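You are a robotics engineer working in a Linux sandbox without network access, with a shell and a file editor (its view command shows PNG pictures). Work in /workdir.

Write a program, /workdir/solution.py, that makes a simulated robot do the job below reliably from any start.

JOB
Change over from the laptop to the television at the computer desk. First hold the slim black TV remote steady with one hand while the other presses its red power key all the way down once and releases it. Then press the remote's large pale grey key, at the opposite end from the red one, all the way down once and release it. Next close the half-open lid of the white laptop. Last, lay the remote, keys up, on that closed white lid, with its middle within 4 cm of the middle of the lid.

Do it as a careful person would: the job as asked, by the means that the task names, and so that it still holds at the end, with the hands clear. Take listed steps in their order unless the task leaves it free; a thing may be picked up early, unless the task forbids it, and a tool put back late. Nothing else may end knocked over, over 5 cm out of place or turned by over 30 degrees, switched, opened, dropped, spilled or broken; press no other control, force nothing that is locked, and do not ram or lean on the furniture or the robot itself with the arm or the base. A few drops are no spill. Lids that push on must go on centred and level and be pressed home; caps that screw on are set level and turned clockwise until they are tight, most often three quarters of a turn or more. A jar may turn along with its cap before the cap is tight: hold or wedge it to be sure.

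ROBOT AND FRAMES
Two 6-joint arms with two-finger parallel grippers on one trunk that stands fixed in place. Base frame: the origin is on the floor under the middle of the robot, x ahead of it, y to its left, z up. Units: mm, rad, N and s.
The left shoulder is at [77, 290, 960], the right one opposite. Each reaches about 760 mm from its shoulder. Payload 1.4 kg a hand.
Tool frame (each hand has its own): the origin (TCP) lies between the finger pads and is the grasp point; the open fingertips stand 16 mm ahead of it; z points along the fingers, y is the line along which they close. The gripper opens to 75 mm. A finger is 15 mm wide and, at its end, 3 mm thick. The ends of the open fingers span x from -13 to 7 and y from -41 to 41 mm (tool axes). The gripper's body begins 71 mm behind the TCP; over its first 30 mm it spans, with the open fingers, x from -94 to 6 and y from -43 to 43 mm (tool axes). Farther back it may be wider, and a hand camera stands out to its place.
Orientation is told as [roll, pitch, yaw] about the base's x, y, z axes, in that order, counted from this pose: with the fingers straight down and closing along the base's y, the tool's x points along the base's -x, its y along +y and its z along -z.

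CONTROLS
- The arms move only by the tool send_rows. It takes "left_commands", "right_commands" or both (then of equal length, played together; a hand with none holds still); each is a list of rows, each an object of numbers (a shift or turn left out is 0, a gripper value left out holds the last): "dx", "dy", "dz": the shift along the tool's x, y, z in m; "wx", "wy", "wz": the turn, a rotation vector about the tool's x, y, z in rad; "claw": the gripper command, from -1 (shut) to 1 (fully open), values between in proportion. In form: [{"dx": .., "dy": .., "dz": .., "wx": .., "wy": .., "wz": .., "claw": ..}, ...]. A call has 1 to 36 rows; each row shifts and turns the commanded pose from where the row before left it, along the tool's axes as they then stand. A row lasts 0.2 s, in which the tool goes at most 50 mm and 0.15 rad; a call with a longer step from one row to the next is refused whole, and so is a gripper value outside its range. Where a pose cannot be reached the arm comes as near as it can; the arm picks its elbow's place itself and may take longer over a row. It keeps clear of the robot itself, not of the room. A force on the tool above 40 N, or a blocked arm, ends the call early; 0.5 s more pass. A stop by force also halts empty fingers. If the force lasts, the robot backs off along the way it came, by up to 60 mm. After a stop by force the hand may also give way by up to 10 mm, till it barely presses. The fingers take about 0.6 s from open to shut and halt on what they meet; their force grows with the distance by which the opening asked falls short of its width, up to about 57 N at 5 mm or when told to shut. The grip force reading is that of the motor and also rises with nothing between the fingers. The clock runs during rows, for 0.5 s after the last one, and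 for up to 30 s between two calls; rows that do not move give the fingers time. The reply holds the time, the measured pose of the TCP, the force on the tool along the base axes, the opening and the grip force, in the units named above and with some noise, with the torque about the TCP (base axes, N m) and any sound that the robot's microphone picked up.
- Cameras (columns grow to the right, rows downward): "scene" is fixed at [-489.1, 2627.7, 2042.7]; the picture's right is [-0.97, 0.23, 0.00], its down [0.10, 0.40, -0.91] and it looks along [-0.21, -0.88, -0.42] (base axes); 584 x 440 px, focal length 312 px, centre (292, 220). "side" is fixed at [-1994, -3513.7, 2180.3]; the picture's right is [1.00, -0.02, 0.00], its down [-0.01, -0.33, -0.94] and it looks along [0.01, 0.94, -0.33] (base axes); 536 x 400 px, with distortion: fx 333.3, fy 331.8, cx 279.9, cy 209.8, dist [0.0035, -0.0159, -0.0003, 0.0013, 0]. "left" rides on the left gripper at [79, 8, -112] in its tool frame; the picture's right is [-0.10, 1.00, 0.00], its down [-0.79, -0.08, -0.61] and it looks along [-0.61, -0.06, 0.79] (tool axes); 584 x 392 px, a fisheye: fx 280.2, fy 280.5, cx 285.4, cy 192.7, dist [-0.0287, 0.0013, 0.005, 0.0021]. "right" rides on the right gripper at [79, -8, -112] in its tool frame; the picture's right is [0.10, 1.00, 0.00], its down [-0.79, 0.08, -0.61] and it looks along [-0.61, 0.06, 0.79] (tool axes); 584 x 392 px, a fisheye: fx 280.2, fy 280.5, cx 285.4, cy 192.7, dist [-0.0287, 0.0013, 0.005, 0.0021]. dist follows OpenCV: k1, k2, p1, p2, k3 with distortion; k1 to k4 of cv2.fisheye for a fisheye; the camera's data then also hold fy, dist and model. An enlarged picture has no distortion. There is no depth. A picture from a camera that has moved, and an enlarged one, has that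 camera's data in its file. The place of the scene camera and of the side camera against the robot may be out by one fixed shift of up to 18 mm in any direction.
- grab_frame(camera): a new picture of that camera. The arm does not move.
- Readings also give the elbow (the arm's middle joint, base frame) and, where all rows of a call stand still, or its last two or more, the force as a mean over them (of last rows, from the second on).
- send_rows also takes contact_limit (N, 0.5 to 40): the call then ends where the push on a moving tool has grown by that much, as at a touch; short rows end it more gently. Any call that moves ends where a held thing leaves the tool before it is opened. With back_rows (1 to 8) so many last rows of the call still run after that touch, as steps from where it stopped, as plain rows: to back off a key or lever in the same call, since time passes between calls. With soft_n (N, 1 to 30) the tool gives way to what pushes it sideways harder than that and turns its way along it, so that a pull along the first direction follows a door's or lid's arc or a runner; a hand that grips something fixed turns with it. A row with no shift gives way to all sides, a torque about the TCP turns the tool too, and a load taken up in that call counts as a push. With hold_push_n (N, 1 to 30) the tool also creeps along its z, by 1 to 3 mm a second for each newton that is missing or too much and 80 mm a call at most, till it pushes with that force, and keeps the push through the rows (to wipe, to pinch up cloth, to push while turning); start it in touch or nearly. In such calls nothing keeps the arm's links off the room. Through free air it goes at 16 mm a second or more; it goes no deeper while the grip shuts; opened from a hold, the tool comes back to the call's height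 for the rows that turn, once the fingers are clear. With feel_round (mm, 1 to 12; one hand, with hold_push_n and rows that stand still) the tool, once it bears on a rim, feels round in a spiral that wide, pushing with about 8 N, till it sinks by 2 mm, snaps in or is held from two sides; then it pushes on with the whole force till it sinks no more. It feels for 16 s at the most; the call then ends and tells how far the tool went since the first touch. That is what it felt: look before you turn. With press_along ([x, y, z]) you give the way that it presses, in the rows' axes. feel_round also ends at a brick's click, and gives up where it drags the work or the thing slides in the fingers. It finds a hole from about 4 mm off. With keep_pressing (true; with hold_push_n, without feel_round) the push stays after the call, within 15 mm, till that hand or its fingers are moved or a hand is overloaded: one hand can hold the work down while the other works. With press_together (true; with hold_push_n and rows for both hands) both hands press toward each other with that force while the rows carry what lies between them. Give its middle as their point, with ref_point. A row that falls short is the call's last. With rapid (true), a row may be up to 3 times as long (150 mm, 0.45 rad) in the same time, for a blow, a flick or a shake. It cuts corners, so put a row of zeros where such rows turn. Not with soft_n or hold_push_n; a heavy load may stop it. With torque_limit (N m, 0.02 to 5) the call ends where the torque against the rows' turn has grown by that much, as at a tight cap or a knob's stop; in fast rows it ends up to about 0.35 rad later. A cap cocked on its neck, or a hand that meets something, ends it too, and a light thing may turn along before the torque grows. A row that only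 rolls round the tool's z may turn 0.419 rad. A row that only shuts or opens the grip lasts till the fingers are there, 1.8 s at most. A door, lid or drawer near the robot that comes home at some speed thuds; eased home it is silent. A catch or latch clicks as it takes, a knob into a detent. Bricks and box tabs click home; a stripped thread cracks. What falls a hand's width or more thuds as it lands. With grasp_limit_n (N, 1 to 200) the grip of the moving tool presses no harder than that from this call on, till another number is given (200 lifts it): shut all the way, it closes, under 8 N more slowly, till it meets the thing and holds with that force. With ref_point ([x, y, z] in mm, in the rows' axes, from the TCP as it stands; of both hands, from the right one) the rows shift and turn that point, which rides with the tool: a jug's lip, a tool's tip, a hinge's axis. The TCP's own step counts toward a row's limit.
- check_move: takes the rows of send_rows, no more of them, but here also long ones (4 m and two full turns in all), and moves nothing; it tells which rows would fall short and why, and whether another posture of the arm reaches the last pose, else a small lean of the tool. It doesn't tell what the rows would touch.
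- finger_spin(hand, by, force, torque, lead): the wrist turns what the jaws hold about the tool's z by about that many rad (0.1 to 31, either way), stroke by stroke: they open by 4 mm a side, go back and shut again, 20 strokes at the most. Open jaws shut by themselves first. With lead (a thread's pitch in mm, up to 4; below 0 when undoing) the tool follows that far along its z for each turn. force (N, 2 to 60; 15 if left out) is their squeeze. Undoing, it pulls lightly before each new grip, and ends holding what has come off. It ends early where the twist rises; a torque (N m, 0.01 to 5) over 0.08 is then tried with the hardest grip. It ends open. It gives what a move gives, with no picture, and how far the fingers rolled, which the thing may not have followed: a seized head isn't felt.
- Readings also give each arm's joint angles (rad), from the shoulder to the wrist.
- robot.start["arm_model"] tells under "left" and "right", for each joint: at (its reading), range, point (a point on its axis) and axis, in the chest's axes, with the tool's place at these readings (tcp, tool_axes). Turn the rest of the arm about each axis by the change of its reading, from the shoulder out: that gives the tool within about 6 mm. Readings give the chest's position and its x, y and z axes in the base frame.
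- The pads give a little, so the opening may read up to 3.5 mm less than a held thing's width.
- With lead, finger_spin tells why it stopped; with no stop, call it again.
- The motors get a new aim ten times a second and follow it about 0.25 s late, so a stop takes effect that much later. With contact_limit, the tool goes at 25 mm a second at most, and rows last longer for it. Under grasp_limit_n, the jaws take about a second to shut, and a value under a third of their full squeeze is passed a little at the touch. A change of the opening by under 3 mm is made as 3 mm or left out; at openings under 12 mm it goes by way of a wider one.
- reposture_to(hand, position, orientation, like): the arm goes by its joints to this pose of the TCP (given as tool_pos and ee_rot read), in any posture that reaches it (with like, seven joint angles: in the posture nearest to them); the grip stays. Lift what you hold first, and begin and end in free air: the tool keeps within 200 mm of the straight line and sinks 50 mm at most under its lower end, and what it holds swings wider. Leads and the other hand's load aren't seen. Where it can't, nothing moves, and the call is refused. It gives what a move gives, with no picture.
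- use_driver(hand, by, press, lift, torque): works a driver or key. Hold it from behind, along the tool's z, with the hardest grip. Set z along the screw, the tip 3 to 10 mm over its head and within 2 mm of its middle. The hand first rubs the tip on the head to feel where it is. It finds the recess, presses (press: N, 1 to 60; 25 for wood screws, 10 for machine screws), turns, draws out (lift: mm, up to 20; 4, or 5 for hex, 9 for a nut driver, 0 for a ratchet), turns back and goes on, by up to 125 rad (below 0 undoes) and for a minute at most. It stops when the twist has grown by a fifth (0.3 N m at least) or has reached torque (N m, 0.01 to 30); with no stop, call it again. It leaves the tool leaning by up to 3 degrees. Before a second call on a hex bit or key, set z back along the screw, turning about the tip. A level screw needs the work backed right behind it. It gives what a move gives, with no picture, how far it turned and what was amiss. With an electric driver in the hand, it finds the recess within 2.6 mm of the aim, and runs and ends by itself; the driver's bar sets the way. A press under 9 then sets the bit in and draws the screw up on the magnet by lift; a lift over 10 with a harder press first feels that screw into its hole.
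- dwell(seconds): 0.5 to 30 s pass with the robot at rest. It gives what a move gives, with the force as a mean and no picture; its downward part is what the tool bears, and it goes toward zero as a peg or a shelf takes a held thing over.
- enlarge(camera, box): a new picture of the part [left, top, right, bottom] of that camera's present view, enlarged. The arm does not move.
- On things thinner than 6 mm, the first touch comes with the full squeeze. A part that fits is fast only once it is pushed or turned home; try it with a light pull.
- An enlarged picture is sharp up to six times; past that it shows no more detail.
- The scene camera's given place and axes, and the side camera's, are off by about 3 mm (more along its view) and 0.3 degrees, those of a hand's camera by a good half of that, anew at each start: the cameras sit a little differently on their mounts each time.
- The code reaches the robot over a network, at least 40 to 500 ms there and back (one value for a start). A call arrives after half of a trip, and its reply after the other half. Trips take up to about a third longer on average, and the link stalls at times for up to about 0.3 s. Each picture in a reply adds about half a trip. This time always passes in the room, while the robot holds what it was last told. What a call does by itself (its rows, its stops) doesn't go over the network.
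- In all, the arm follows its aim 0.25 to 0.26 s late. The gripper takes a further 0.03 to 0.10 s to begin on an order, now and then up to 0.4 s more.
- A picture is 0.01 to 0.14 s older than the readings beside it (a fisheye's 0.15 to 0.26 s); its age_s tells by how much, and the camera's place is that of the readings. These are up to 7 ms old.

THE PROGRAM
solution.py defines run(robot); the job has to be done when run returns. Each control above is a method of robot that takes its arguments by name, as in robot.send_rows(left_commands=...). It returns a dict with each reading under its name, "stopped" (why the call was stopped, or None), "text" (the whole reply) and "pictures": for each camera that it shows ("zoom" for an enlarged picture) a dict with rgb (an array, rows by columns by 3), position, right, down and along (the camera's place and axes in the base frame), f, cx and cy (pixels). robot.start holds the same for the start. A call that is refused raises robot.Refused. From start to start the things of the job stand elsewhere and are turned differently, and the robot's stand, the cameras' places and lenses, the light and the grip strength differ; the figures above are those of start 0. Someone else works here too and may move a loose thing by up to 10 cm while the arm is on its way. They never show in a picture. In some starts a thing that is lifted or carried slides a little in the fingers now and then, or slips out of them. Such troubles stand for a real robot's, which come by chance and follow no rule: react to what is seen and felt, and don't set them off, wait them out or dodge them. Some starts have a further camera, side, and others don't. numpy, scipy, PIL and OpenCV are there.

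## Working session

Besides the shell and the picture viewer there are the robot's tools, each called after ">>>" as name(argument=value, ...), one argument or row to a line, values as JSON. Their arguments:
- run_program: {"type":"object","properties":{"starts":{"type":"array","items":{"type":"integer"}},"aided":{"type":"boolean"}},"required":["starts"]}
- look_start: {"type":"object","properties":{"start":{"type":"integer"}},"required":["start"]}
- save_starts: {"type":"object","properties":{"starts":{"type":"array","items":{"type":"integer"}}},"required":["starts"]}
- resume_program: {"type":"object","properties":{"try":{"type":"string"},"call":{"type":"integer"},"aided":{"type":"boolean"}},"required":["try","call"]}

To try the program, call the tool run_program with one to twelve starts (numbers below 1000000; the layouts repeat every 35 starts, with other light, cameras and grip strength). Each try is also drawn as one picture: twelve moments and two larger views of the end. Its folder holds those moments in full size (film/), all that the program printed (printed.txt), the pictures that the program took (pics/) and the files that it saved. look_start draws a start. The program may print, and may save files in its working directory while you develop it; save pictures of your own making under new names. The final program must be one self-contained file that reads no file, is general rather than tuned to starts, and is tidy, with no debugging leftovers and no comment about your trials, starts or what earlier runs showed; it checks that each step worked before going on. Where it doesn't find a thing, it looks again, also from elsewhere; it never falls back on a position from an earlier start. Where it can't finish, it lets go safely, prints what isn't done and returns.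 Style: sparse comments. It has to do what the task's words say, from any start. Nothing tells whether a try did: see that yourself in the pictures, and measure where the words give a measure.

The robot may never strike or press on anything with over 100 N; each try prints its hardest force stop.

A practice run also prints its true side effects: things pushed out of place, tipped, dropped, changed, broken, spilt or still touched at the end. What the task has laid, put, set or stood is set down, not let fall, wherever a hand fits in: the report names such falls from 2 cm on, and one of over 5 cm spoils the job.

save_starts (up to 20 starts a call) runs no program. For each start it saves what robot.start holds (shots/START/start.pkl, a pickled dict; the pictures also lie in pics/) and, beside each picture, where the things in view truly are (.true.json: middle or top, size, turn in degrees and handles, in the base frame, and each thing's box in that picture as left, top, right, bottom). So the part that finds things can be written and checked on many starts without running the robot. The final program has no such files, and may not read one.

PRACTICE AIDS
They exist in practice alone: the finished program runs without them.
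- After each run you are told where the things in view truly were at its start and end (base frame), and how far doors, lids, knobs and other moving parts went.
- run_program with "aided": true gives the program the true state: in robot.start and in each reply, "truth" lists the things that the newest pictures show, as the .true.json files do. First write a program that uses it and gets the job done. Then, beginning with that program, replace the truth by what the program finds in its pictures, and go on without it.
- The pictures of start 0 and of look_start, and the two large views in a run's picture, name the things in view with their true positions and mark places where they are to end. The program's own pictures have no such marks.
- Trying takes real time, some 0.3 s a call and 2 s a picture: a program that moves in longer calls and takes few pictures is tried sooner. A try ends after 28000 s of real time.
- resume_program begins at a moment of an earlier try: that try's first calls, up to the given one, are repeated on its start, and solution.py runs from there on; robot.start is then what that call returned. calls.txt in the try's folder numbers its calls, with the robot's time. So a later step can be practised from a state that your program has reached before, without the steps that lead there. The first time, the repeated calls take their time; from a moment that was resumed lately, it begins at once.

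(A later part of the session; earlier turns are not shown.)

View /workdir/runs/034_start1054/film.png

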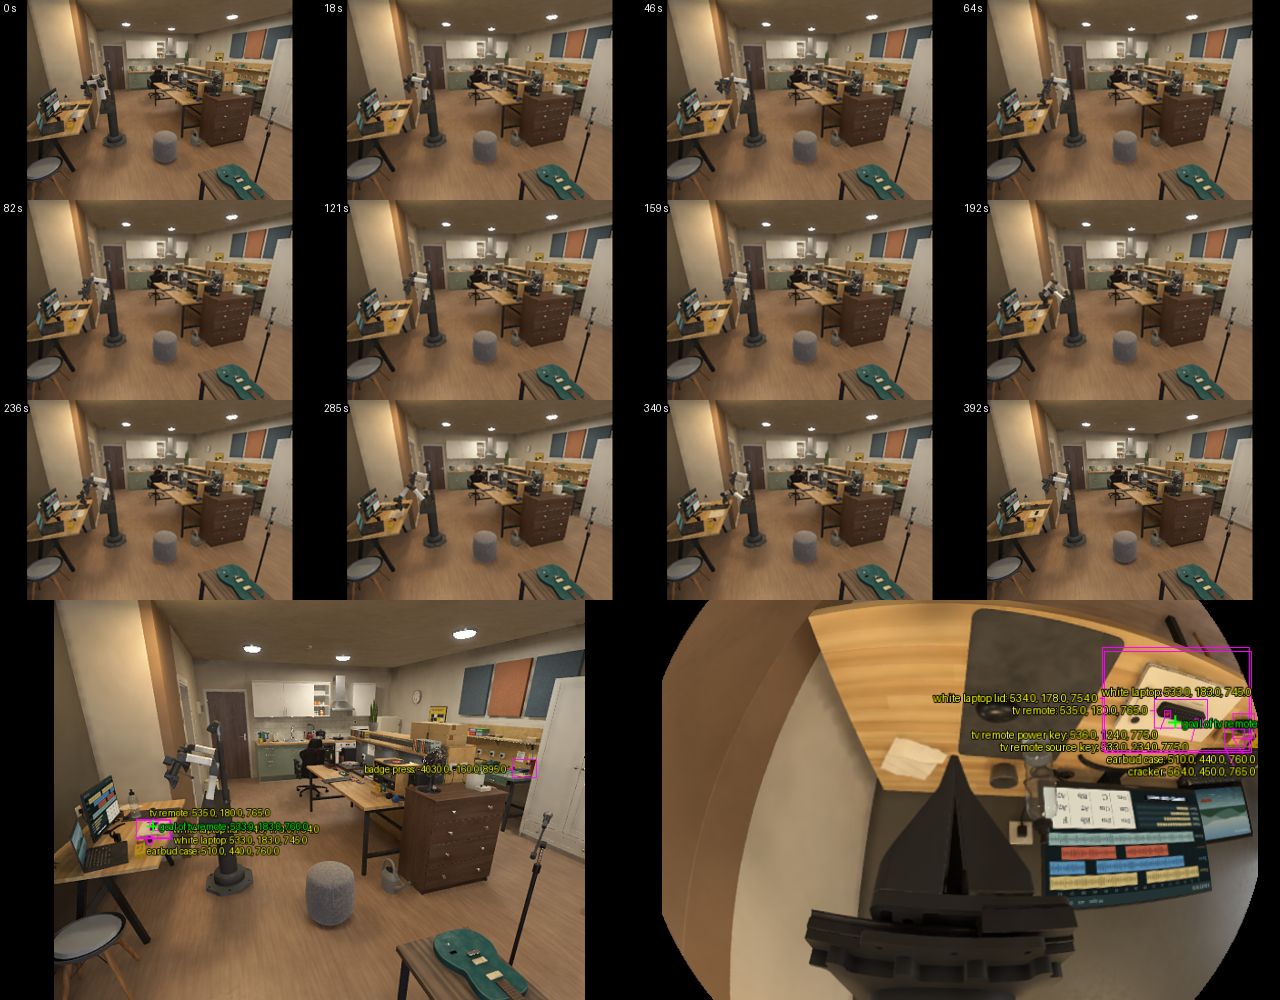

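```bash
cd /workdir; cat runs/034_start1054/printed.txt; cat solution.py | sed -n 1,700p
```

```text
"""Changes over from the laptop to the television: red key (remote held), grey key, lid shut, remote onto the lid.

The hand cameras find the remote, the laptop and the mat. The lying remote also serves as a target from which the
joints' offsets are learnt, and all moves are planned in joint space round boxes that stand for the things on the desk.
"""
import copy
import itertools
import math

import cv2
import numpy as np
from scipy.optimize import least_squares
from scipy.spatial.distance import cdist
from scipy.spatial.transform import Rotation

DOWN = np.diag([-1.0, 1.0, -1.0])


def rot(v):
    return Rotation.from_rotvec(v).as_matrix()


def rotvec(R):
    return Rotation.from_matrix(R).as_rotvec()


def unit(v):
    v = np.asarray(v, float)
    return v / np.linalg.norm(v)


def rpy_matrix(rpy):
    return Rotation.from_euler('xyz', rpy).as_matrix() @ DOWN


def turned(angle, axis=2):
    """Rotation matrices (...,3,3) about a base axis."""
    angle = np.asarray(angle, float)
    return rot(angle.reshape(-1, 1) * np.eye(3)[axis]).reshape(angle.shape + (3, 3))


def heading(axes):
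    return np.arctan2(axes[..., 1, 0], axes[..., 0, 0])


def wrap(angle):
    return (angle + np.pi) % (2 * np.pi) - np.pi


def grid(*values):
    """The columns of all combinations of the values."""
    return [column.ravel() for column in np.meshgrid(*values, indexing='ij')]


def tool_axes(az, tilt, roll=0.0):
    """Fingers leaning by tilt toward azimuth az, turned by roll about their own axis."""
    return turned(az) @ turned(-np.asarray(tilt), 1) @ DOWN @ turned(roll)


def rows_between(p0, R0, p1, R1, step, turn=0.14):
    w = rotvec(R0.T @ R1)
    n = max(1, math.ceil(np.linalg.norm(p1 - p0) / step), math.ceil(np.linalg.norm(w) / turn))
    rows = []
    for i in range(n):
        R = R0 @ rot(w * i / n)
        d = R.T @ (p1 - p0) / n / 1000
        rows.append(dict(zip(('dx', 'dy', 'dz', 'wx', 'wy', 'wz'), map(float, (*d, *(w / n))))))
    return rows


SIDE = {'left': 1.0, 'right': -1.0}
UPPER, FORE, FORE_BEND = 264.0, math.hypot(245.0, 60.0), math.atan2(60.0, 245.0)
LINK5, HAND, CRANK = 74.0, 166.3, 44.0
LOW = np.array([-2.583, -1.536, 0.42, -1.536, -1.536, -2.059])
HIGH = np.array([2.583, 2.059, 3.054, 1.536, 1.536, 2.059])


def arm_ik(hand, p, R):
    """Joint angles, spare reach and the points shoulder, elbow, wrist, hand root for tool poses (...,3), (...,3,3)."""
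    x, z = R[..., 0], R[..., 2]
    root = p - HAND * z - CRANK * x
    base = np.array([60.0, 300.0 * SIDE[hand], 960.0])
    az = np.arctan2(root[..., 1] - base[1], root[..., 0] - base[0])
    zero = np.zeros_like(az)
    out = np.stack([np.cos(az), np.sin(az), zero], -1)
    n = np.stack([-np.sin(az), np.cos(az), zero], -1)
    up = np.array([0.0, 0.0, 1.0])
    swing = np.arcsin(np.clip((z * n).sum(-1), -1, 1))
    dip = np.arctan2(-z[..., 2], (z * out).sum(-1))
    d = np.cos(dip)[..., None] * out - np.sin(dip)[..., None] * up
    wrist = root - LINK5 * d
    shoulder = base + 20.0 * out
    r, h = ((wrist - shoulder) * out).sum(-1), wrist[..., 2] - base[2]
    far = np.hypot(r, h)
    bend = np.arccos(np.clip((far ** 2 - UPPER ** 2 - FORE ** 2) / (2 * UPPER * FORE), -1, 1))
    rise = np.arctan2(h, r) + np.arctan2(FORE * np.sin(bend), UPPER + FORE * np.cos(bend))
    elbow = shoulder + UPPER * (np.cos(rise)[..., None] * out + np.sin(rise)[..., None] * up)
    q2, q3 = np.pi / 2 - rise, bend + FORE_BEND
    x0 = np.cross(n, d)
    roll = np.arctan2((np.cross(x0, x) * z).sum(-1), (x0 * x).sum(-1))
    q = np.stack([az, q2, q3, dip - (q2 + q3 - np.pi / 2), swing, roll], -1)
    return q, UPPER + FORE - far, np.stack([shoulder, elbow, wrist, root], -2)


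def hand_balls(hand, gap):
    """Balls (x, y, z, radius) in the tool frame that cover the hand; the first two are the fingertips."""
    g = gap / 2
    finger = [(0, 1, 9, 7), (-6, 4, -10, 12), (-12, 9, -36, 16), (-38, 9, -38, 16), (-64, 11, -47, 14),
              (-88, 11, -51, 13), (-12, 12, -64, 15), (-50, 12, -64, 15), (-86, 12, -66, 15)]
    balls = [(x, s * (g + y), z, r) for x, y, z, r in finger for s in (1, -1)]
    balls += [(x, y, -73, 21) for x in (-18, -50, -82) for y in (-22, 22)]
    balls += [(-88, 0, -96, 16), (-44, 0, -105, 31), (-44, 0, -135, 31), (-44, 0, -166, 32)]
    balls += [(79, 8 * SIDE[hand], -122, 19), (50, 5 * SIDE[hand], -128, 9), (25, 0, -128, 9), (0, 0, -128, 9)]
    return np.array(balls, float)


def arm_balls(hand, p, R, gap):
    """Ball centres (...,n,3), their radii and the joints' margin (rad, below 0 where out of reach)."""
    q, spare, pts = arm_ik(hand, p, R)
    shoulder, elbow, wrist, root = (pts[..., i, :] for i in range(4))
    own = hand_balls(hand, gap)
    centres = p[..., None, :] + np.einsum('...ij,nj->...ni', R, own[:, :3])
    side = np.stack([-np.sin(q[..., 0]), np.cos(q[..., 0]), 0 * spare], -1)
    motor = root + 62.0 * np.cross((root - wrist) / LINK5, side)
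    links = [motor, (wrist + root) / 2] + [wrist + t * (elbow - wrist) for t in np.linspace(0, 1, 7)]
    links += [elbow + t * (shoulder - elbow) for t in (0.25, 0.5, 0.75)]
    radii = np.r_[own[:, 3], 43.0, 33.0, [37.0] * (len(links) - 2)]
    off_axis = np.hypot(root[..., 0] - 60.0, root[..., 1] - 300.0 * SIDE[hand])
    margin = np.minimum(np.minimum(q - LOW, HIGH - q).min(-1), np.minimum(spare - 4, off_axis - 60) / 150.0)
    return np.concatenate([centres, np.stack(links, -2)], -2), radii, margin


def arm_fk(hand, q):
    az, q2, q3, q4, swing, roll = (q[..., i, None] for i in range(6))
    zero = np.zeros_like(az)
    out = np.concatenate([np.cos(az), np.sin(az), zero], -1)
    n = np.concatenate([-np.sin(az), np.cos(az), zero], -1)
    up = np.array([0.0, 0.0, 1.0])
    fore, dip = q2 + q3 - FORE_BEND, q2 + q3 + q4 - np.pi / 2
    d = np.cos(dip) * out - np.sin(dip) * up
    root = (np.array([60.0, 300.0 * SIDE[hand], 960.0]) + LINK5 * d
            + (20.0 + UPPER * np.sin(q2) + FORE * np.sin(fore)) * out + (UPPER * np.cos(q2) + FORE * np.cos(fore)) * up)
    z = np.cos(swing) * d + np.sin(swing) * n
    x0 = np.cross(n, d)
    x = np.cos(roll) * x0 + np.sin(roll) * np.cross(z, x0)
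    return root + HAND * z + CRANK * x, np.stack([x, np.cross(z, x), z], -1)


def upright_box(centre, half, yaw=0.0):
    return np.array(centre, float), turned(yaw), np.array(half, float)


def box_distance(points, box):
    """Distance to a box; a slanting one takes in all that lies under it."""
    centre, axes, half = box
    local = (points - centre) @ axes
    if axes[2, 2] < 0.9:
        top = centre[2] + abs(axes[2, 0]) * half[0]
        local = local + np.maximum(np.minimum(-local[..., 2:] / axes[2, 2], top - points[..., 2:]), 0) * axes[2]
    q = np.abs(local) - half
    return np.linalg.norm(np.maximum(q, 0), axis=-1) + np.minimum(q.max(-1), 0)


DESK, MAT_TOP = 740.0, 742.0
RNG = np.random.default_rng(0)
LEVER = np.array([400.0, 400.0, 350.0, 240.0, 190.0, 170.0])
PLAY = np.radians([0.2, 0.7, 0.4, 0.25, 0.3, 0.3])
STIFFNESS = np.array([80.0, 80.0, 80.0, 8.0, 8.0, 8.0])
OFFSET_SPREAD = np.radians([1.2, 0.8, 1.0, 1.8, 2.5, 2.5])
TIP = np.array([0.0, 0.0, 16.0])
UP = np.array([0.0, 0.0, 1.0])
# What the robot keeps its arms out of, and how many of the balls next to the shoulder are exempt.
BODY = [(upright_box((0, 0, 430), (163, 900, 430)), 3), (upright_box((0, 0, 480), (105, 340, 480)), 3),
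        (upright_box((60, 0, 900), (65, 365, 115)), 10), (upright_box((0, 0, 1300), (70, 70, 400)), 1)]
REST = {hand: (np.array([300.0, 330.0 * side, 1095.0]), tool_axes(0.1 * side, 0.48)) for hand, side in SIDE.items()}
LOOKOUT = {hand: (np.array([300.0, 190.0 * side, 1085.0]), tool_axes(-0.15 * side, 0.42)) for hand, side in SIDE.items()}


class View:
    """A picture with its camera; points are in the base frame."""

    def __init__(self, pic):
        self.rgb = np.asarray(pic['rgb'])
        self.place = np.array(pic['position'], float)
        u, _, vt = np.linalg.svd(np.array([pic['right'], pic['down'], pic['along']], float).T)
        self.axes = u @ vt
        self.f = np.array([pic['f'], pic.get('fy', pic['f'])], float)
        self.centre = np.array([pic['cx'], pic['cy']], float) - 0.5
        self.dist = np.asarray(pic['dist'], float) if pic.get('model') == 'fisheye' else None

    def moved(self, shift, turn):
        view = copy.copy(self)
        view.place, view.axes = shift + turn @ self.place, turn @ self.axes
        return view

    def bend(self, t):
        return t * (1 + sum(k * t ** (2 * i + 2) for i, k in enumerate(self.dist)))

    def project(self, points):
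        c = (points - self.place) @ self.axes
        if self.dist is None:
            return self.centre + self.f * c[..., :2] / np.maximum(c[..., 2:], 1e-3)
        r = np.hypot(c[..., 0], c[..., 1])[..., None] + 1e-9
        return self.centre + self.f * c[..., :2] / r * self.bend(np.minimum(np.arctan2(r, c[..., 2:]), 1.5))

    def rays(self, pixels):
        xy = (np.asarray(pixels, float) - self.centre) / self.f
        r = np.linalg.norm(xy, axis=-1, keepdims=True) + 1e-9
        if self.dist is None:
            t = np.arctan(r)
        else:
            t = r.copy()
            for _ in range(5):
                t += r - self.bend(t)
        return np.concatenate([xy / r * np.sin(t), np.cos(t)], -1) @ self.axes.T

    def on_plane(self, pixels, z):
        d = self.rays(pixels)
        return self.place + d * (z - self.place[2]) / np.minimum(d[..., 2:], -1e-3)


def sample(image, uv):
    """Bilinear values of an image at pixel places (...,2); 0 outside."""
    flat = np.clip(uv, -50, 5000).astype(np.float32).reshape(-1, 2)
    n = len(flat)
    flat = np.concatenate([flat, np.zeros((-n % 1024, 2), np.float32)]).reshape(-1, 1024, 2)
    out = cv2.remap(image, flat, None, cv2.INTER_LINEAR)
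    return out.reshape(-1, *image.shape[2:])[:n].reshape(uv.shape[:-1] + image.shape[2:])


def past_fingers(uv):
    """Whether a hand's camera sees the room, not its shut fingers, at pixel places (...,2)."""
    u, v = np.abs(uv[..., 0] - 285), uv[..., 1]
    return (v > 4) & (np.hypot(u, v - 192) < 275) & (v < np.minimum(145 + 1.5 * u, 270))


# The remote's frame: origin in the middle of its top face, x from the red key to the grey one, z up.
RED_KEY, GREY_KEY = np.array([-56.0, 0.0, 3.2]), np.array([55.0, 0.0, 3.2])
SMALL_KEYS = np.array([(12.0 * i - 1.2, 11.0 * j, 0.0) for i in range(-3, 4) for j in (-1, 0, 1)])
GRAIN = 0.5
KEY_PATCH = np.meshgrid(*[np.arange(-10, 11, dtype=np.float32) * GRAIN] * 2)


def redness(rgb):
    r, g, b = np.moveaxis(rgb.astype(np.float32), -1, 0)
    return (r - g - 1.2 * np.abs(g - b)) / (r + 15.0)


def key_spots(view, z):
    """Pairs (key, place on the plane z) for patches like the red or the grey key, the likeliest first."""
    grey = view.rgb.mean(-1).astype(np.float32)
    wide = 2 * int(np.clip(12 * view.f[0] / abs(view.place[2] - z), 4, 60)) + 1
    around = cv2.morphologyEx(cv2.GaussianBlur(grey, (0, 0), 1), cv2.MORPH_OPEN, np.ones((wide, wide), np.uint8))
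    pale = (grey > 1.6 * around + 25) & (view.rgb.min(-1) > 0.6 * view.rgb.max(-1))
    ring = np.array([(math.cos(a), math.sin(a), 0) for a in np.arange(0, 6.28, 0.4)]) * 13.0
    spots = []
    for key, mask, bias in ((RED_KEY, redness(view.rgb) > 0.27, 0.0), (GREY_KEY, pale, 0.25)):
        _, labels, stats, centres = cv2.connectedComponentsWithStats(mask.astype(np.uint8))
        for i in np.flatnonzero(stats[:, 4] > 3)[1:]:
            p, px, py = view.on_plane(centres[i] + np.array([[0, 0], [1, 0], [0, 1]]), z)
            area = stats[i, 4] * np.linalg.norm(np.cross(px - p, py - p))
            if 25 < area < 650 and view.rays(centres[i])[2] < -0.2 and stats[i, 4] > 0.3 * stats[i, 2] * stats[i, 3]:
                dim = np.percentile(sample(grey, view.project(p + ring)), 60) / view.rgb[labels == i][:, 0].mean()
                spots.append((dim + bias + 0.2 * abs(math.log(area / 130)), key, p))
    return [(key, p) for cost, key, p in sorted(spots, key=lambda s: s[0]) if cost < 0.95 or key is RED_KEY]


def plane_picture(view, image, origin, axes, half):
    x, y = np.meshgrid(*(np.arange(-h, h + 1e-6, GRAIN) for h in half))
    return sample(image, view.project(origin + np.stack([x, y], -1) @ axes[:, :2].T))


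def disc_likeness(flat):
    r = np.hypot(*KEY_PATCH)
    dot = np.clip(3.7 - r, 0, 1) - 0.3 * np.exp(-(r - 3.9) ** 2)
    flat = cv2.GaussianBlur(flat, (0, 0), 0.8) + 1e-3 * (np.indices(flat.shape).sum(0) % 2).astype(np.float32)
    return cv2.matchTemplate(cv2.copyMakeBorder(flat, *[10] * 4, cv2.BORDER_REPLICATE), dot, cv2.TM_CCOEFF_NORMED)


def ring_likeness(flat):
    """In glare and in shade the small keys show by their outlines alone."""
    x, y = KEY_PATCH
    r = np.hypot(x, y) + 1e-3
    ring = np.exp(-(r - 3.4) ** 2)
    flat = cv2.GaussianBlur(flat, (0, 0), 0.8)
    gx, gy = cv2.Sobel(flat, -1, 1, 0), cv2.Sobel(flat, -1, 0, 1)
    size = np.hypot(gx, gy) + 1e-6
    radial = (cv2.filter2D((gx ** 2 - gy ** 2) / size, -1, ring * (x ** 2 - y ** 2) / r ** 2)
              + cv2.filter2D(2 * gx * gy / size, -1, ring * 2 * x * y / r ** 2))
    return radial / cv2.filter2D(size + 0.02, -1, (r < 5) * (0.75 * ring + 0.15))


def solve_pose(view, model, pixels, origin, axes, z):
    def pose(v):
        return origin + v[:3], rot(v[3:] / 100) @ axes

    def misfit(v):
        p, R = pose(v)
        scale = np.linalg.norm(p - view.place) / view.f[0]
        err = (view.project(p + model @ R.T) - pixels).ravel() * scale / 0.15
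        return np.r_[err, R[:2, 2] / 0.08, (p[2] - z) / 30.0]

    fit = least_squares(misfit, np.zeros(6), loss='soft_l1', max_nfev=40)
    return (*pose(fit.x), np.linalg.norm(fit.fun[:-3].reshape(-1, 2), axis=1) * 0.15)


def fit_remote(view, anchor, spot, z, likeness):
    """Worth, origin and axes of a fit to the small keys, searched for around a large key; None if they are not there."""
    light = np.log(view.rgb.mean(-1) + 4.0).astype(np.float32)
    like = np.clip(likeness(plane_picture(view, light, spot, np.eye(3), (125, 125))), 0, 0.75)
    like = cv2.dilate(like, np.ones((3, 3), np.uint8))
    az, stretch, shear, dx, dy = np.float32(grid(np.radians(np.arange(0, 360, 1.5)), np.arange(0.8, 1.26, 0.025),
                                                 (-0.12, 0, 0.12), (-2.0, 0, 2.0), (-2.0, 0, 2.0)))[..., None]
    rel = (SMALL_KEYS - anchor).astype(np.float32)
    a, b = stretch * rel[:, 0] + shear * rel[:, 1] + dx, np.sqrt(stretch) * rel[:, 1] + dy
    xy = np.stack([a * np.cos(az) - b * np.sin(az), a * np.sin(az) + b * np.cos(az)], -1)
    best = sample(like, (xy + 125) / GRAIN).sum(-1).argmax()
    axes = turned(az[best, 0])
    pixels = view.project(spot + np.c_[xy[best], np.zeros(len(rel))])
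    origin, axes, _ = solve_pose(view, SMALL_KEYS, pixels, spot - axes @ anchor, axes, z)
    for reach in (8, 5, 4):
        top = origin + axes[:, 2] * SMALL_KEYS[0, 2]
        like = likeness(plane_picture(view, light, top, axes, (50, 25)))
        model, found = [], []
        for key in SMALL_KEYS:
< truncated lines 326-414 >
... np.swapaxes(turned(poses[:, 2]), 1, 2), level(poses[:, None, :2], DESK)
        a, b = (sample(self.image, self.view.project(origins + points @ turns)) for points in (inner, outer))
        white = np.clip((a[..., 1] + a[..., 2] - self.wood) / 0.12, 0, 1)
        return (a[..., 0], white, *np.moveaxis(a - b, -1, 0)[:3], np.minimum(a[..., 3], b[..., 3]) > 0.99)


def laptop_edges(sight, poses, band):
    """Evidence for each piece of the outline of laptops (x, y, yaw, lid angle), and its weight."""
    points, normals = rim(LAPTOP_HALF, 52)
    tilt = turned(-poses[:, 3], 1)
    inner, outer = (np.concatenate([np.tile(level(xy, 6.0), (len(poses), 1, 1)),
                                    HINGE + level(xy + (LID_LENGTH / 2, 0), 1.0) @ np.swapaxes(tilt, 1, 2)], 1)
                    for xy in (points - band * normals, points + band * normals))
    light, white, brighter, greener, bluer, seen = sight.across(poses, inner, outer)
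    eye = (sight.view.place - level(poses[:, None, :2], DESK)) @ turned(poses[:, 2])
    to_base = [points - 6 * UP for points in (eye, outer)]
    to_lid = [(points - HINGE) @ tilt - (LID_LENGTH / 2, 0, 0) for points in (eye, outer)]
    for a, b in (to_base, to_lid):
        reach = a[..., 2:] / (a[..., 2:] - b[..., 2:] + 1e-6)
        seen &= (np.abs(a + reach * (b - a))[..., :2] > LAPTOP_HALF).any(-1) | (reach[..., 0] < 0)
    step = np.maximum(np.minimum(greener / 0.08, 0.5 + bluer / 0.2), brighter / 0.4)
    edge = np.clip(step, 0, 1) * np.clip(light / 0.3 + 3.5, 0, 1)
    return (edge + 0.5) * white - 0.5, seen * np.minimum(0.5 + poses[:, 3:], 1)


def mat_edges(sight, poses, band):
    points, normals = rim(MAT_HALF, 45)
    inner, outer = level(points - band * normals, 2.0), level(points + band * normals, 2.0)
    _, _, brighter, _, bluer, seen = sight.across(poses, inner, outer)
    return np.clip(np.minimum(-brighter / 0.5, bluer / 0.15), 0, 1), seen


def mouse_box(sight, mat, remote_box):
    """A box round the largest compact dark thing on the mat other than the remote, or None. Shadows are less dark."""
    centre, axes = mat
    local = level(np.dstack(np.meshgrid(np.arange(-206, 90, 2.0), np.arange(-130, 131, 2.0))), 16.0)
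    points = centre + local @ axes.T
    light, _, _, seen = np.moveaxis(sample(sight.image, sight.view.project(points)), -1, 0)
    usable = (seen > 0.99) & (box_distance(points, remote_box) > 14)
    shade = usable * (cv2.blur(light * usable, (71, 71)) / (cv2.blur(np.float32(usable), (71, 71)) + 1e-6) - light)
    dark = cv2.morphologyEx(np.uint8(shade > 0.26), cv2.MORPH_OPEN, np.ones((2, 2)))
    count, labels = cv2.connectedComponents(cv2.morphologyEx(dark, cv2.MORPH_CLOSE, np.ones((11, 11))))
    for blob in sorted((labels == i for i in range(1, count)), key=lambda blob: -(shade[blob] > 0.6).sum()):
        low, high = local[blob].min(0), local[blob].max(0)
        if shade[blob].max() > 0.6 and (np.abs((high - low)[:2] - 90) < 45).all():
            return centre + axes @ (low + high) / 2, axes, (high - low) / 2 + (0, 0, 20)
    return None


def climb(edges, sights, poses, spread, band, low, high):
    """The pose, among those given and others tried round the best of them, whose outline the pictures bear out best."""
    def support(part):
        return sum(((edge - 0.3) * weight).sum(1) for edge, weight in (edges(sight, part, band) for sight in sights))

    for step in range(9):
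        poses = np.clip(poses, low, high)
        worth = np.concatenate([support(part) for part in np.array_split(poses, 1 + len(poses) // 4000)])
        best = poses[np.argsort(-worth)[:max(150 >> step, 10)]]
        parents = best[RNG.integers(len(best), size=900)]
        poses = np.r_[best, parents + RNG.normal(size=parents.shape) * spread * 0.75 ** step]
    return best[0]


def find_outline(edges, sights, low, high, count=30000):
    """Pose of an outline within bounds, averaged over the views' own fits, and the share of it that is borne out."""
    spread = np.array([14.0, 14.0, 0.08, 0.08])[:len(low)]
    wide = np.where(np.arange(len(low)) == 2, 0.3, 0)
    bounds = low - wide, high + wide
    rough = climb(edges, sights, RNG.uniform(low, high, (count, len(low))), spread, 11.0, *bounds)
    bounds = np.maximum(bounds[0], rough - 2 * spread), np.minimum(bounds[1], rough + 2 * spread)
    fits, weights, shares = [], [], []
    for sight in sights:
        fits.append(climb(edges, [sight], rough[None], spread / 2, 5.0, *bounds))
        edge, weight = edges(sight, fits[-1][None], 5.0)
        weights.append(max((edge * weight).sum(), 1e-3) ** 2)
        shares.append((edge * weight).sum() / (weight.sum() + 2))
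    return np.average(fits, 0, weights), np.average(shares, 0, weights)


class Unfinished(Exception):
    pass


def joints(hand, p, R):
    return arm_ik(hand, p, R)[0]


def other(hand):
    return 'left' if hand == 'right' else 'right'


def find_route(start, goal, room_at, scale, detours):
    """Four way points from start to goal with room all along; less of it will do near the two ends."""
    ends = room_at(np.array([start, goal]))
    t = np.linspace(0, 1, 13)[1:, None]

    def spare(routes):
        states = (routes[:, :-1, None] + t * np.diff(routes, axis=1)[:, :, None]).reshape(len(routes), -1, len(start))
        away = [np.linalg.norm((states - state) * scale, axis=-1) for state in (start, goal)]
        need = [np.minimum(end + far, max(end, 0) + 0.1 * far) - 4 for end, far in zip(ends, away)]
        return (room_at(states) - np.minimum(np.minimum(*need), 35.0)).min(-1)

    best = np.linspace(start, goal, 4)
    room = spare(best[None])[0]
    for trial in range(14):
        if room >= 0:
            break
        via = detours(start + np.sort(RNG.uniform(0, 1, (40, 2, 1)), axis=1) * (goal - start), trial)
        routes = np.concatenate([np.tile(start, (40, 1, 1)), via, np.tile(goal, (40, 1, 1))], 1)
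        rooms = spare(routes)
        i = np.argmax(np.minimum(rooms, 0) * 50 - np.linalg.norm(np.diff(routes, axis=1) * scale, axis=-1).sum(1))
        if rooms[i] > room:
            best, room = routes[i], rooms[i]
    steps = [2 + int(np.linalg.norm((b - a) * scale) / 22) for a, b in zip(best[:-1], best[1:])]
    path = np.concatenate([np.linspace(a, b, n)[1:] for a, b, n in zip(best[:-1], best[1:], steps)])
    least = np.minimum(ends[0] + 0.15 * np.linalg.norm((path - start) * scale, axis=-1), 12) - 7
    return path if room > -20 and (room_at(path) > least).all() else None


class Rig:
    """Both arms, moved in true coordinates: the read joints plus offsets learnt from looks at the remote."""

    def __init__(self, robot):
        self.robot, self.reading, self.clicks, self.daring = robot, robot.start, 0, 0
        self.state = np.zeros(15)
        self.cover = np.diag(np.r_[np.tile(OFFSET_SPREAD, 2), 1e3, 1e3, 3.0] ** 2)
        self.slack = {hand: np.zeros(6) for hand in SIDE}
        self.sag = {hand: np.zeros(6) for hand in SIDE}
        self.boxes = {'desk': upright_box((0, 0, 0), (2e3, 2e3, MAT_TOP))}
        self.lens = {}
        for hand in SIDE:
            p, R = arm_fk(hand, self.read_joints(hand))
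            self.lens[hand] = View(robot.start['pictures'][hand]).moved(-R.T @ p, R.T)

    def offsets(self, hand):
        return self.state[:6] if hand == 'left' else self.state[6:12]

    def read_joints(self, hand):
        return joints(hand, np.array(self.reading[hand + '_tool_pos']), rpy_matrix(self.reading[hand + '_ee_rot']))

    def pose(self, hand):
        return arm_fk(hand, self.read_joints(hand) + self.offsets(hand))

    def tip(self, hand):
        p, R = self.pose(hand)
        return p + R @ TIP

    def gap(self, hand):
        return self.reading[hand + '_finger_gap']

    def send(self, hand, rows, **options):
        for i in range(0, len(rows), 36):
            self.reading = self.robot.send_rows(**{hand + '_commands': rows[i:i + 36]}, **options)
            self.clicks += sum(line.count('click') for line in self.reading['text'].split('\n') if line.startswith('heard'))
            if self.reading['stopped'] or 'out of reach' in self.reading['text']:
                self.slack[hand] = np.zeros(6)
                return False
        return True

    def follow(self, hand, path, free=True):
        """Runs through true joint angles. Each joint's aim leads by its play and by a sag learnt from free moves."""
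        start = now = self.read_joints(hand)
        aim, lead, moved, rows = now + self.slack[hand], self.slack[hand], False, []
        for q in np.atleast_2d(path) - self.offsets(hand):
            moving = np.abs(q - now) > 0.15 * PLAY
            play = PLAY * np.sign(q - now) * np.minimum(0.45 + np.abs(q - start) / 0.014, 1)
            lead, now, moved = np.where(moving, self.sag[hand] + play, lead), np.where(moving, q, now), moved | moving
            rows += rows_between(*arm_fk(hand, aim), *arm_fk(hand, now + lead), 45.0)
            aim = now + lead
        if not self.send(hand, rows + [{}]):
            return False
        self.slack[hand] = aim - self.read_joints(hand)
        if free:
            self.sag[hand] += 0.6 * np.clip(now - self.read_joints(hand), -0.02, 0.02) * moved
        return True

    def nudge(self, hand, *steps, pace=5.0):
        """Moves the aim alone, without a stop; a step is a shift and a growth (N) of the fingertips' downward push."""
        q = self.read_joints(hand)
        (p, R), (P, A) = arm_fk(hand, q), arm_fk(hand, q + 1e-5 * np.eye(6))
        give = -(P + A @ TIP - p - R @ TIP)[:, 2] / 1e-2 / STIFFNESS
        aim, rows = q + self.slack[hand], []
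        for shift, push in steps:
            p, R = arm_fk(hand, aim)
            aim = joints(hand, p + shift, R) + push * give
            rows += rows_between(p, R, *arm_fk(hand, aim), pace, min(pace / 250, 0.14))
        if self.send(hand, rows + [{}]):
            self.slack[hand] = aim - self.read_joints(hand)

    def glide(self, hand, p, R, step=15.0, free=True):
        """Straight toward a pose, by step mm a row."""
        p0, R0 = self.pose(hand)
        w = rotvec(R0.T @ R)
        n = max(1, math.ceil(np.linalg.norm(p - p0) / step), math.ceil(np.linalg.norm(w) / 0.08))
        t = np.arange(1, n + 1)[:, None] / n
        return self.follow(hand, joints(hand, p0 + t * (p - p0), R0 @ rot(t * w)), free)

    def move(self, hand, p, R, within=3.0, step=15.0):
        """Straight to a pose, with corrections; gives the distance that is left."""
        for _ in range(4):
            done = self.glide(hand, p, R, step)
            miss = np.linalg.norm(self.pose(hand)[0] - p)
            if miss < within or miss > 15 or not done:
                break
        return miss

    def rise(self, hand, by):
        p, R = self.pose(hand)
        heights = [h for h in np.linspace(by, 0, 5) if arm_balls(hand, p + h * UP, R, 0)[2] > 0.02]
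        self.glide(hand, p + max(heights, default=by / 2) * UP, R, free=False)

    def margin(self, hand, p, R, gap):
        """How far (rad) the arm at tool poses is from its limits and from the robot's body; below 0 where it cannot go."""
        centres, radii, margin = arm_balls(hand, *arm_fk(hand, joints(hand, p, R) - self.offsets(hand)), gap)
        for box, spared in BODY:
            apart = box_distance(centres[..., :-spared, :], box) - radii[:-spared]
            margin = np.minimum(margin, (apart.min(-1) - 4) / 200)
        return np.minimum(margin, arm_balls(hand, p, R, gap)[2])

    def room(self, hand, p, R, gap, touch=(), skip=(), partner=True):
        """Free room (mm) round the arm at tool poses; the fingertips may meet the things named in touch."""
        centres, radii, _ = arm_balls(hand, p, R, gap)
        room = np.inf
        for name in self.boxes.keys() - set(skip):
            apart = box_distance(centres, self.boxes[name]) - radii
            if name in touch:
                apart[..., :4], apart[..., 4:18] = np.inf, apart[..., 4:18] * 2.5
            room = np.minimum(room, apart.min(-1) + self.daring)
        if partner:
            theirs, their_radii, _ = arm_balls(other(hand), *self.pose(other(hand)), self.gap(other(hand)))
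            apart = cdist(centres.reshape(-1, 3), theirs) - their_radii
            room = np.minimum(room, (apart.min(-1).reshape(centres.shape[:-1]) - radii).min(-1))
        return room

    def clearance(self, hand, p, R, gap, **options):
        """The free room, counted as less where the arm is near its limits."""
        margin = self.margin(hand, p, R, gap)
        ease = np.where(margin > 0, 10 + 250 * margin, np.maximum(1000 * margin, -100))
        return np.minimum(self.room(hand, p, R, gap, **options), ease)

    def travel(self, hand, p, R):
        """To a pose through free air, round the known things; False if it did not get there."""
        high, gap = joints(hand, *REST[hand]), self.gap(hand)

        def detours(via, trial):
            via = via + RNG.uniform(0, 1, (len(via), 2, 1)) * (high - via) + RNG.normal(0, 0.03 * trial, via.shape)
            return np.clip(via, LOW + 0.1, HIGH - 0.1)

        def room_at(q):
            poses = arm_fk(hand, q)
            return np.minimum(self.room(hand, *poses, gap), 35 + 1000 * (self.margin(hand, *poses, gap) - least))

        for _ in range(3):
            first, last = self.margin(hand, *self.pose(hand), gap), self.margin(hand, p, R, gap)
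            least = min(first, last, 0.03)
            path = find_route(self.read_joints(hand) + self.offsets(hand), joints(hand, p, R), room_at, LEVER, detours)
            if path is None or last < -0.01:
                return False
            if self.follow(hand, path):
                return np.linalg.norm(self.pose(hand)[0] - p) < 35
            if self.reading['stopped']:
                self.rise(hand, 30)
        return False

    def fingers(self, hand, gap, **options):
        self.send(hand, [{'claw': float(np.clip(gap / 37.5 - 1, -1, 1))}, {}, {}], **options)
        return self.gap(hand)

    def placed(self, hand, pic):
        """The view of a picture just taken, with its camera where it truly is."""
        (p0, R0), (p1, R1) = arm_fk(hand, self.read_joints(hand)), self.pose(hand)
        return View(pic).moved(p1 - R1 @ R0.T @ p0, R1 @ R0.T)

    def look(self, hand):
        return self.placed(hand, self.robot.grab_frame(camera=hand)['pictures'][hand])

    def zoom(self, hand, points):
        """An enlarged view of the given places."""
        view = self.lens[hand].moved(*self.pose(hand))
        height, width = view.rgb.shape[:2]
        uv = np.clip(view.project(np.asarray(points)), 0, (width, height))
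        half = int(np.clip(np.ptp(uv, axis=0).max() / 2, 45, 130))
        u, v = np.clip((uv.min(0) + uv.max(0)) / 2, half, (width - half, height - half)).astype(int).tolist()
        reply = self.robot.enlarge(camera=hand, box=[u - half, v - half, u + half, v + half])
        return self.placed(hand, reply['pictures']['zoom'])

    def expect_remote(self, origin, axes):
```

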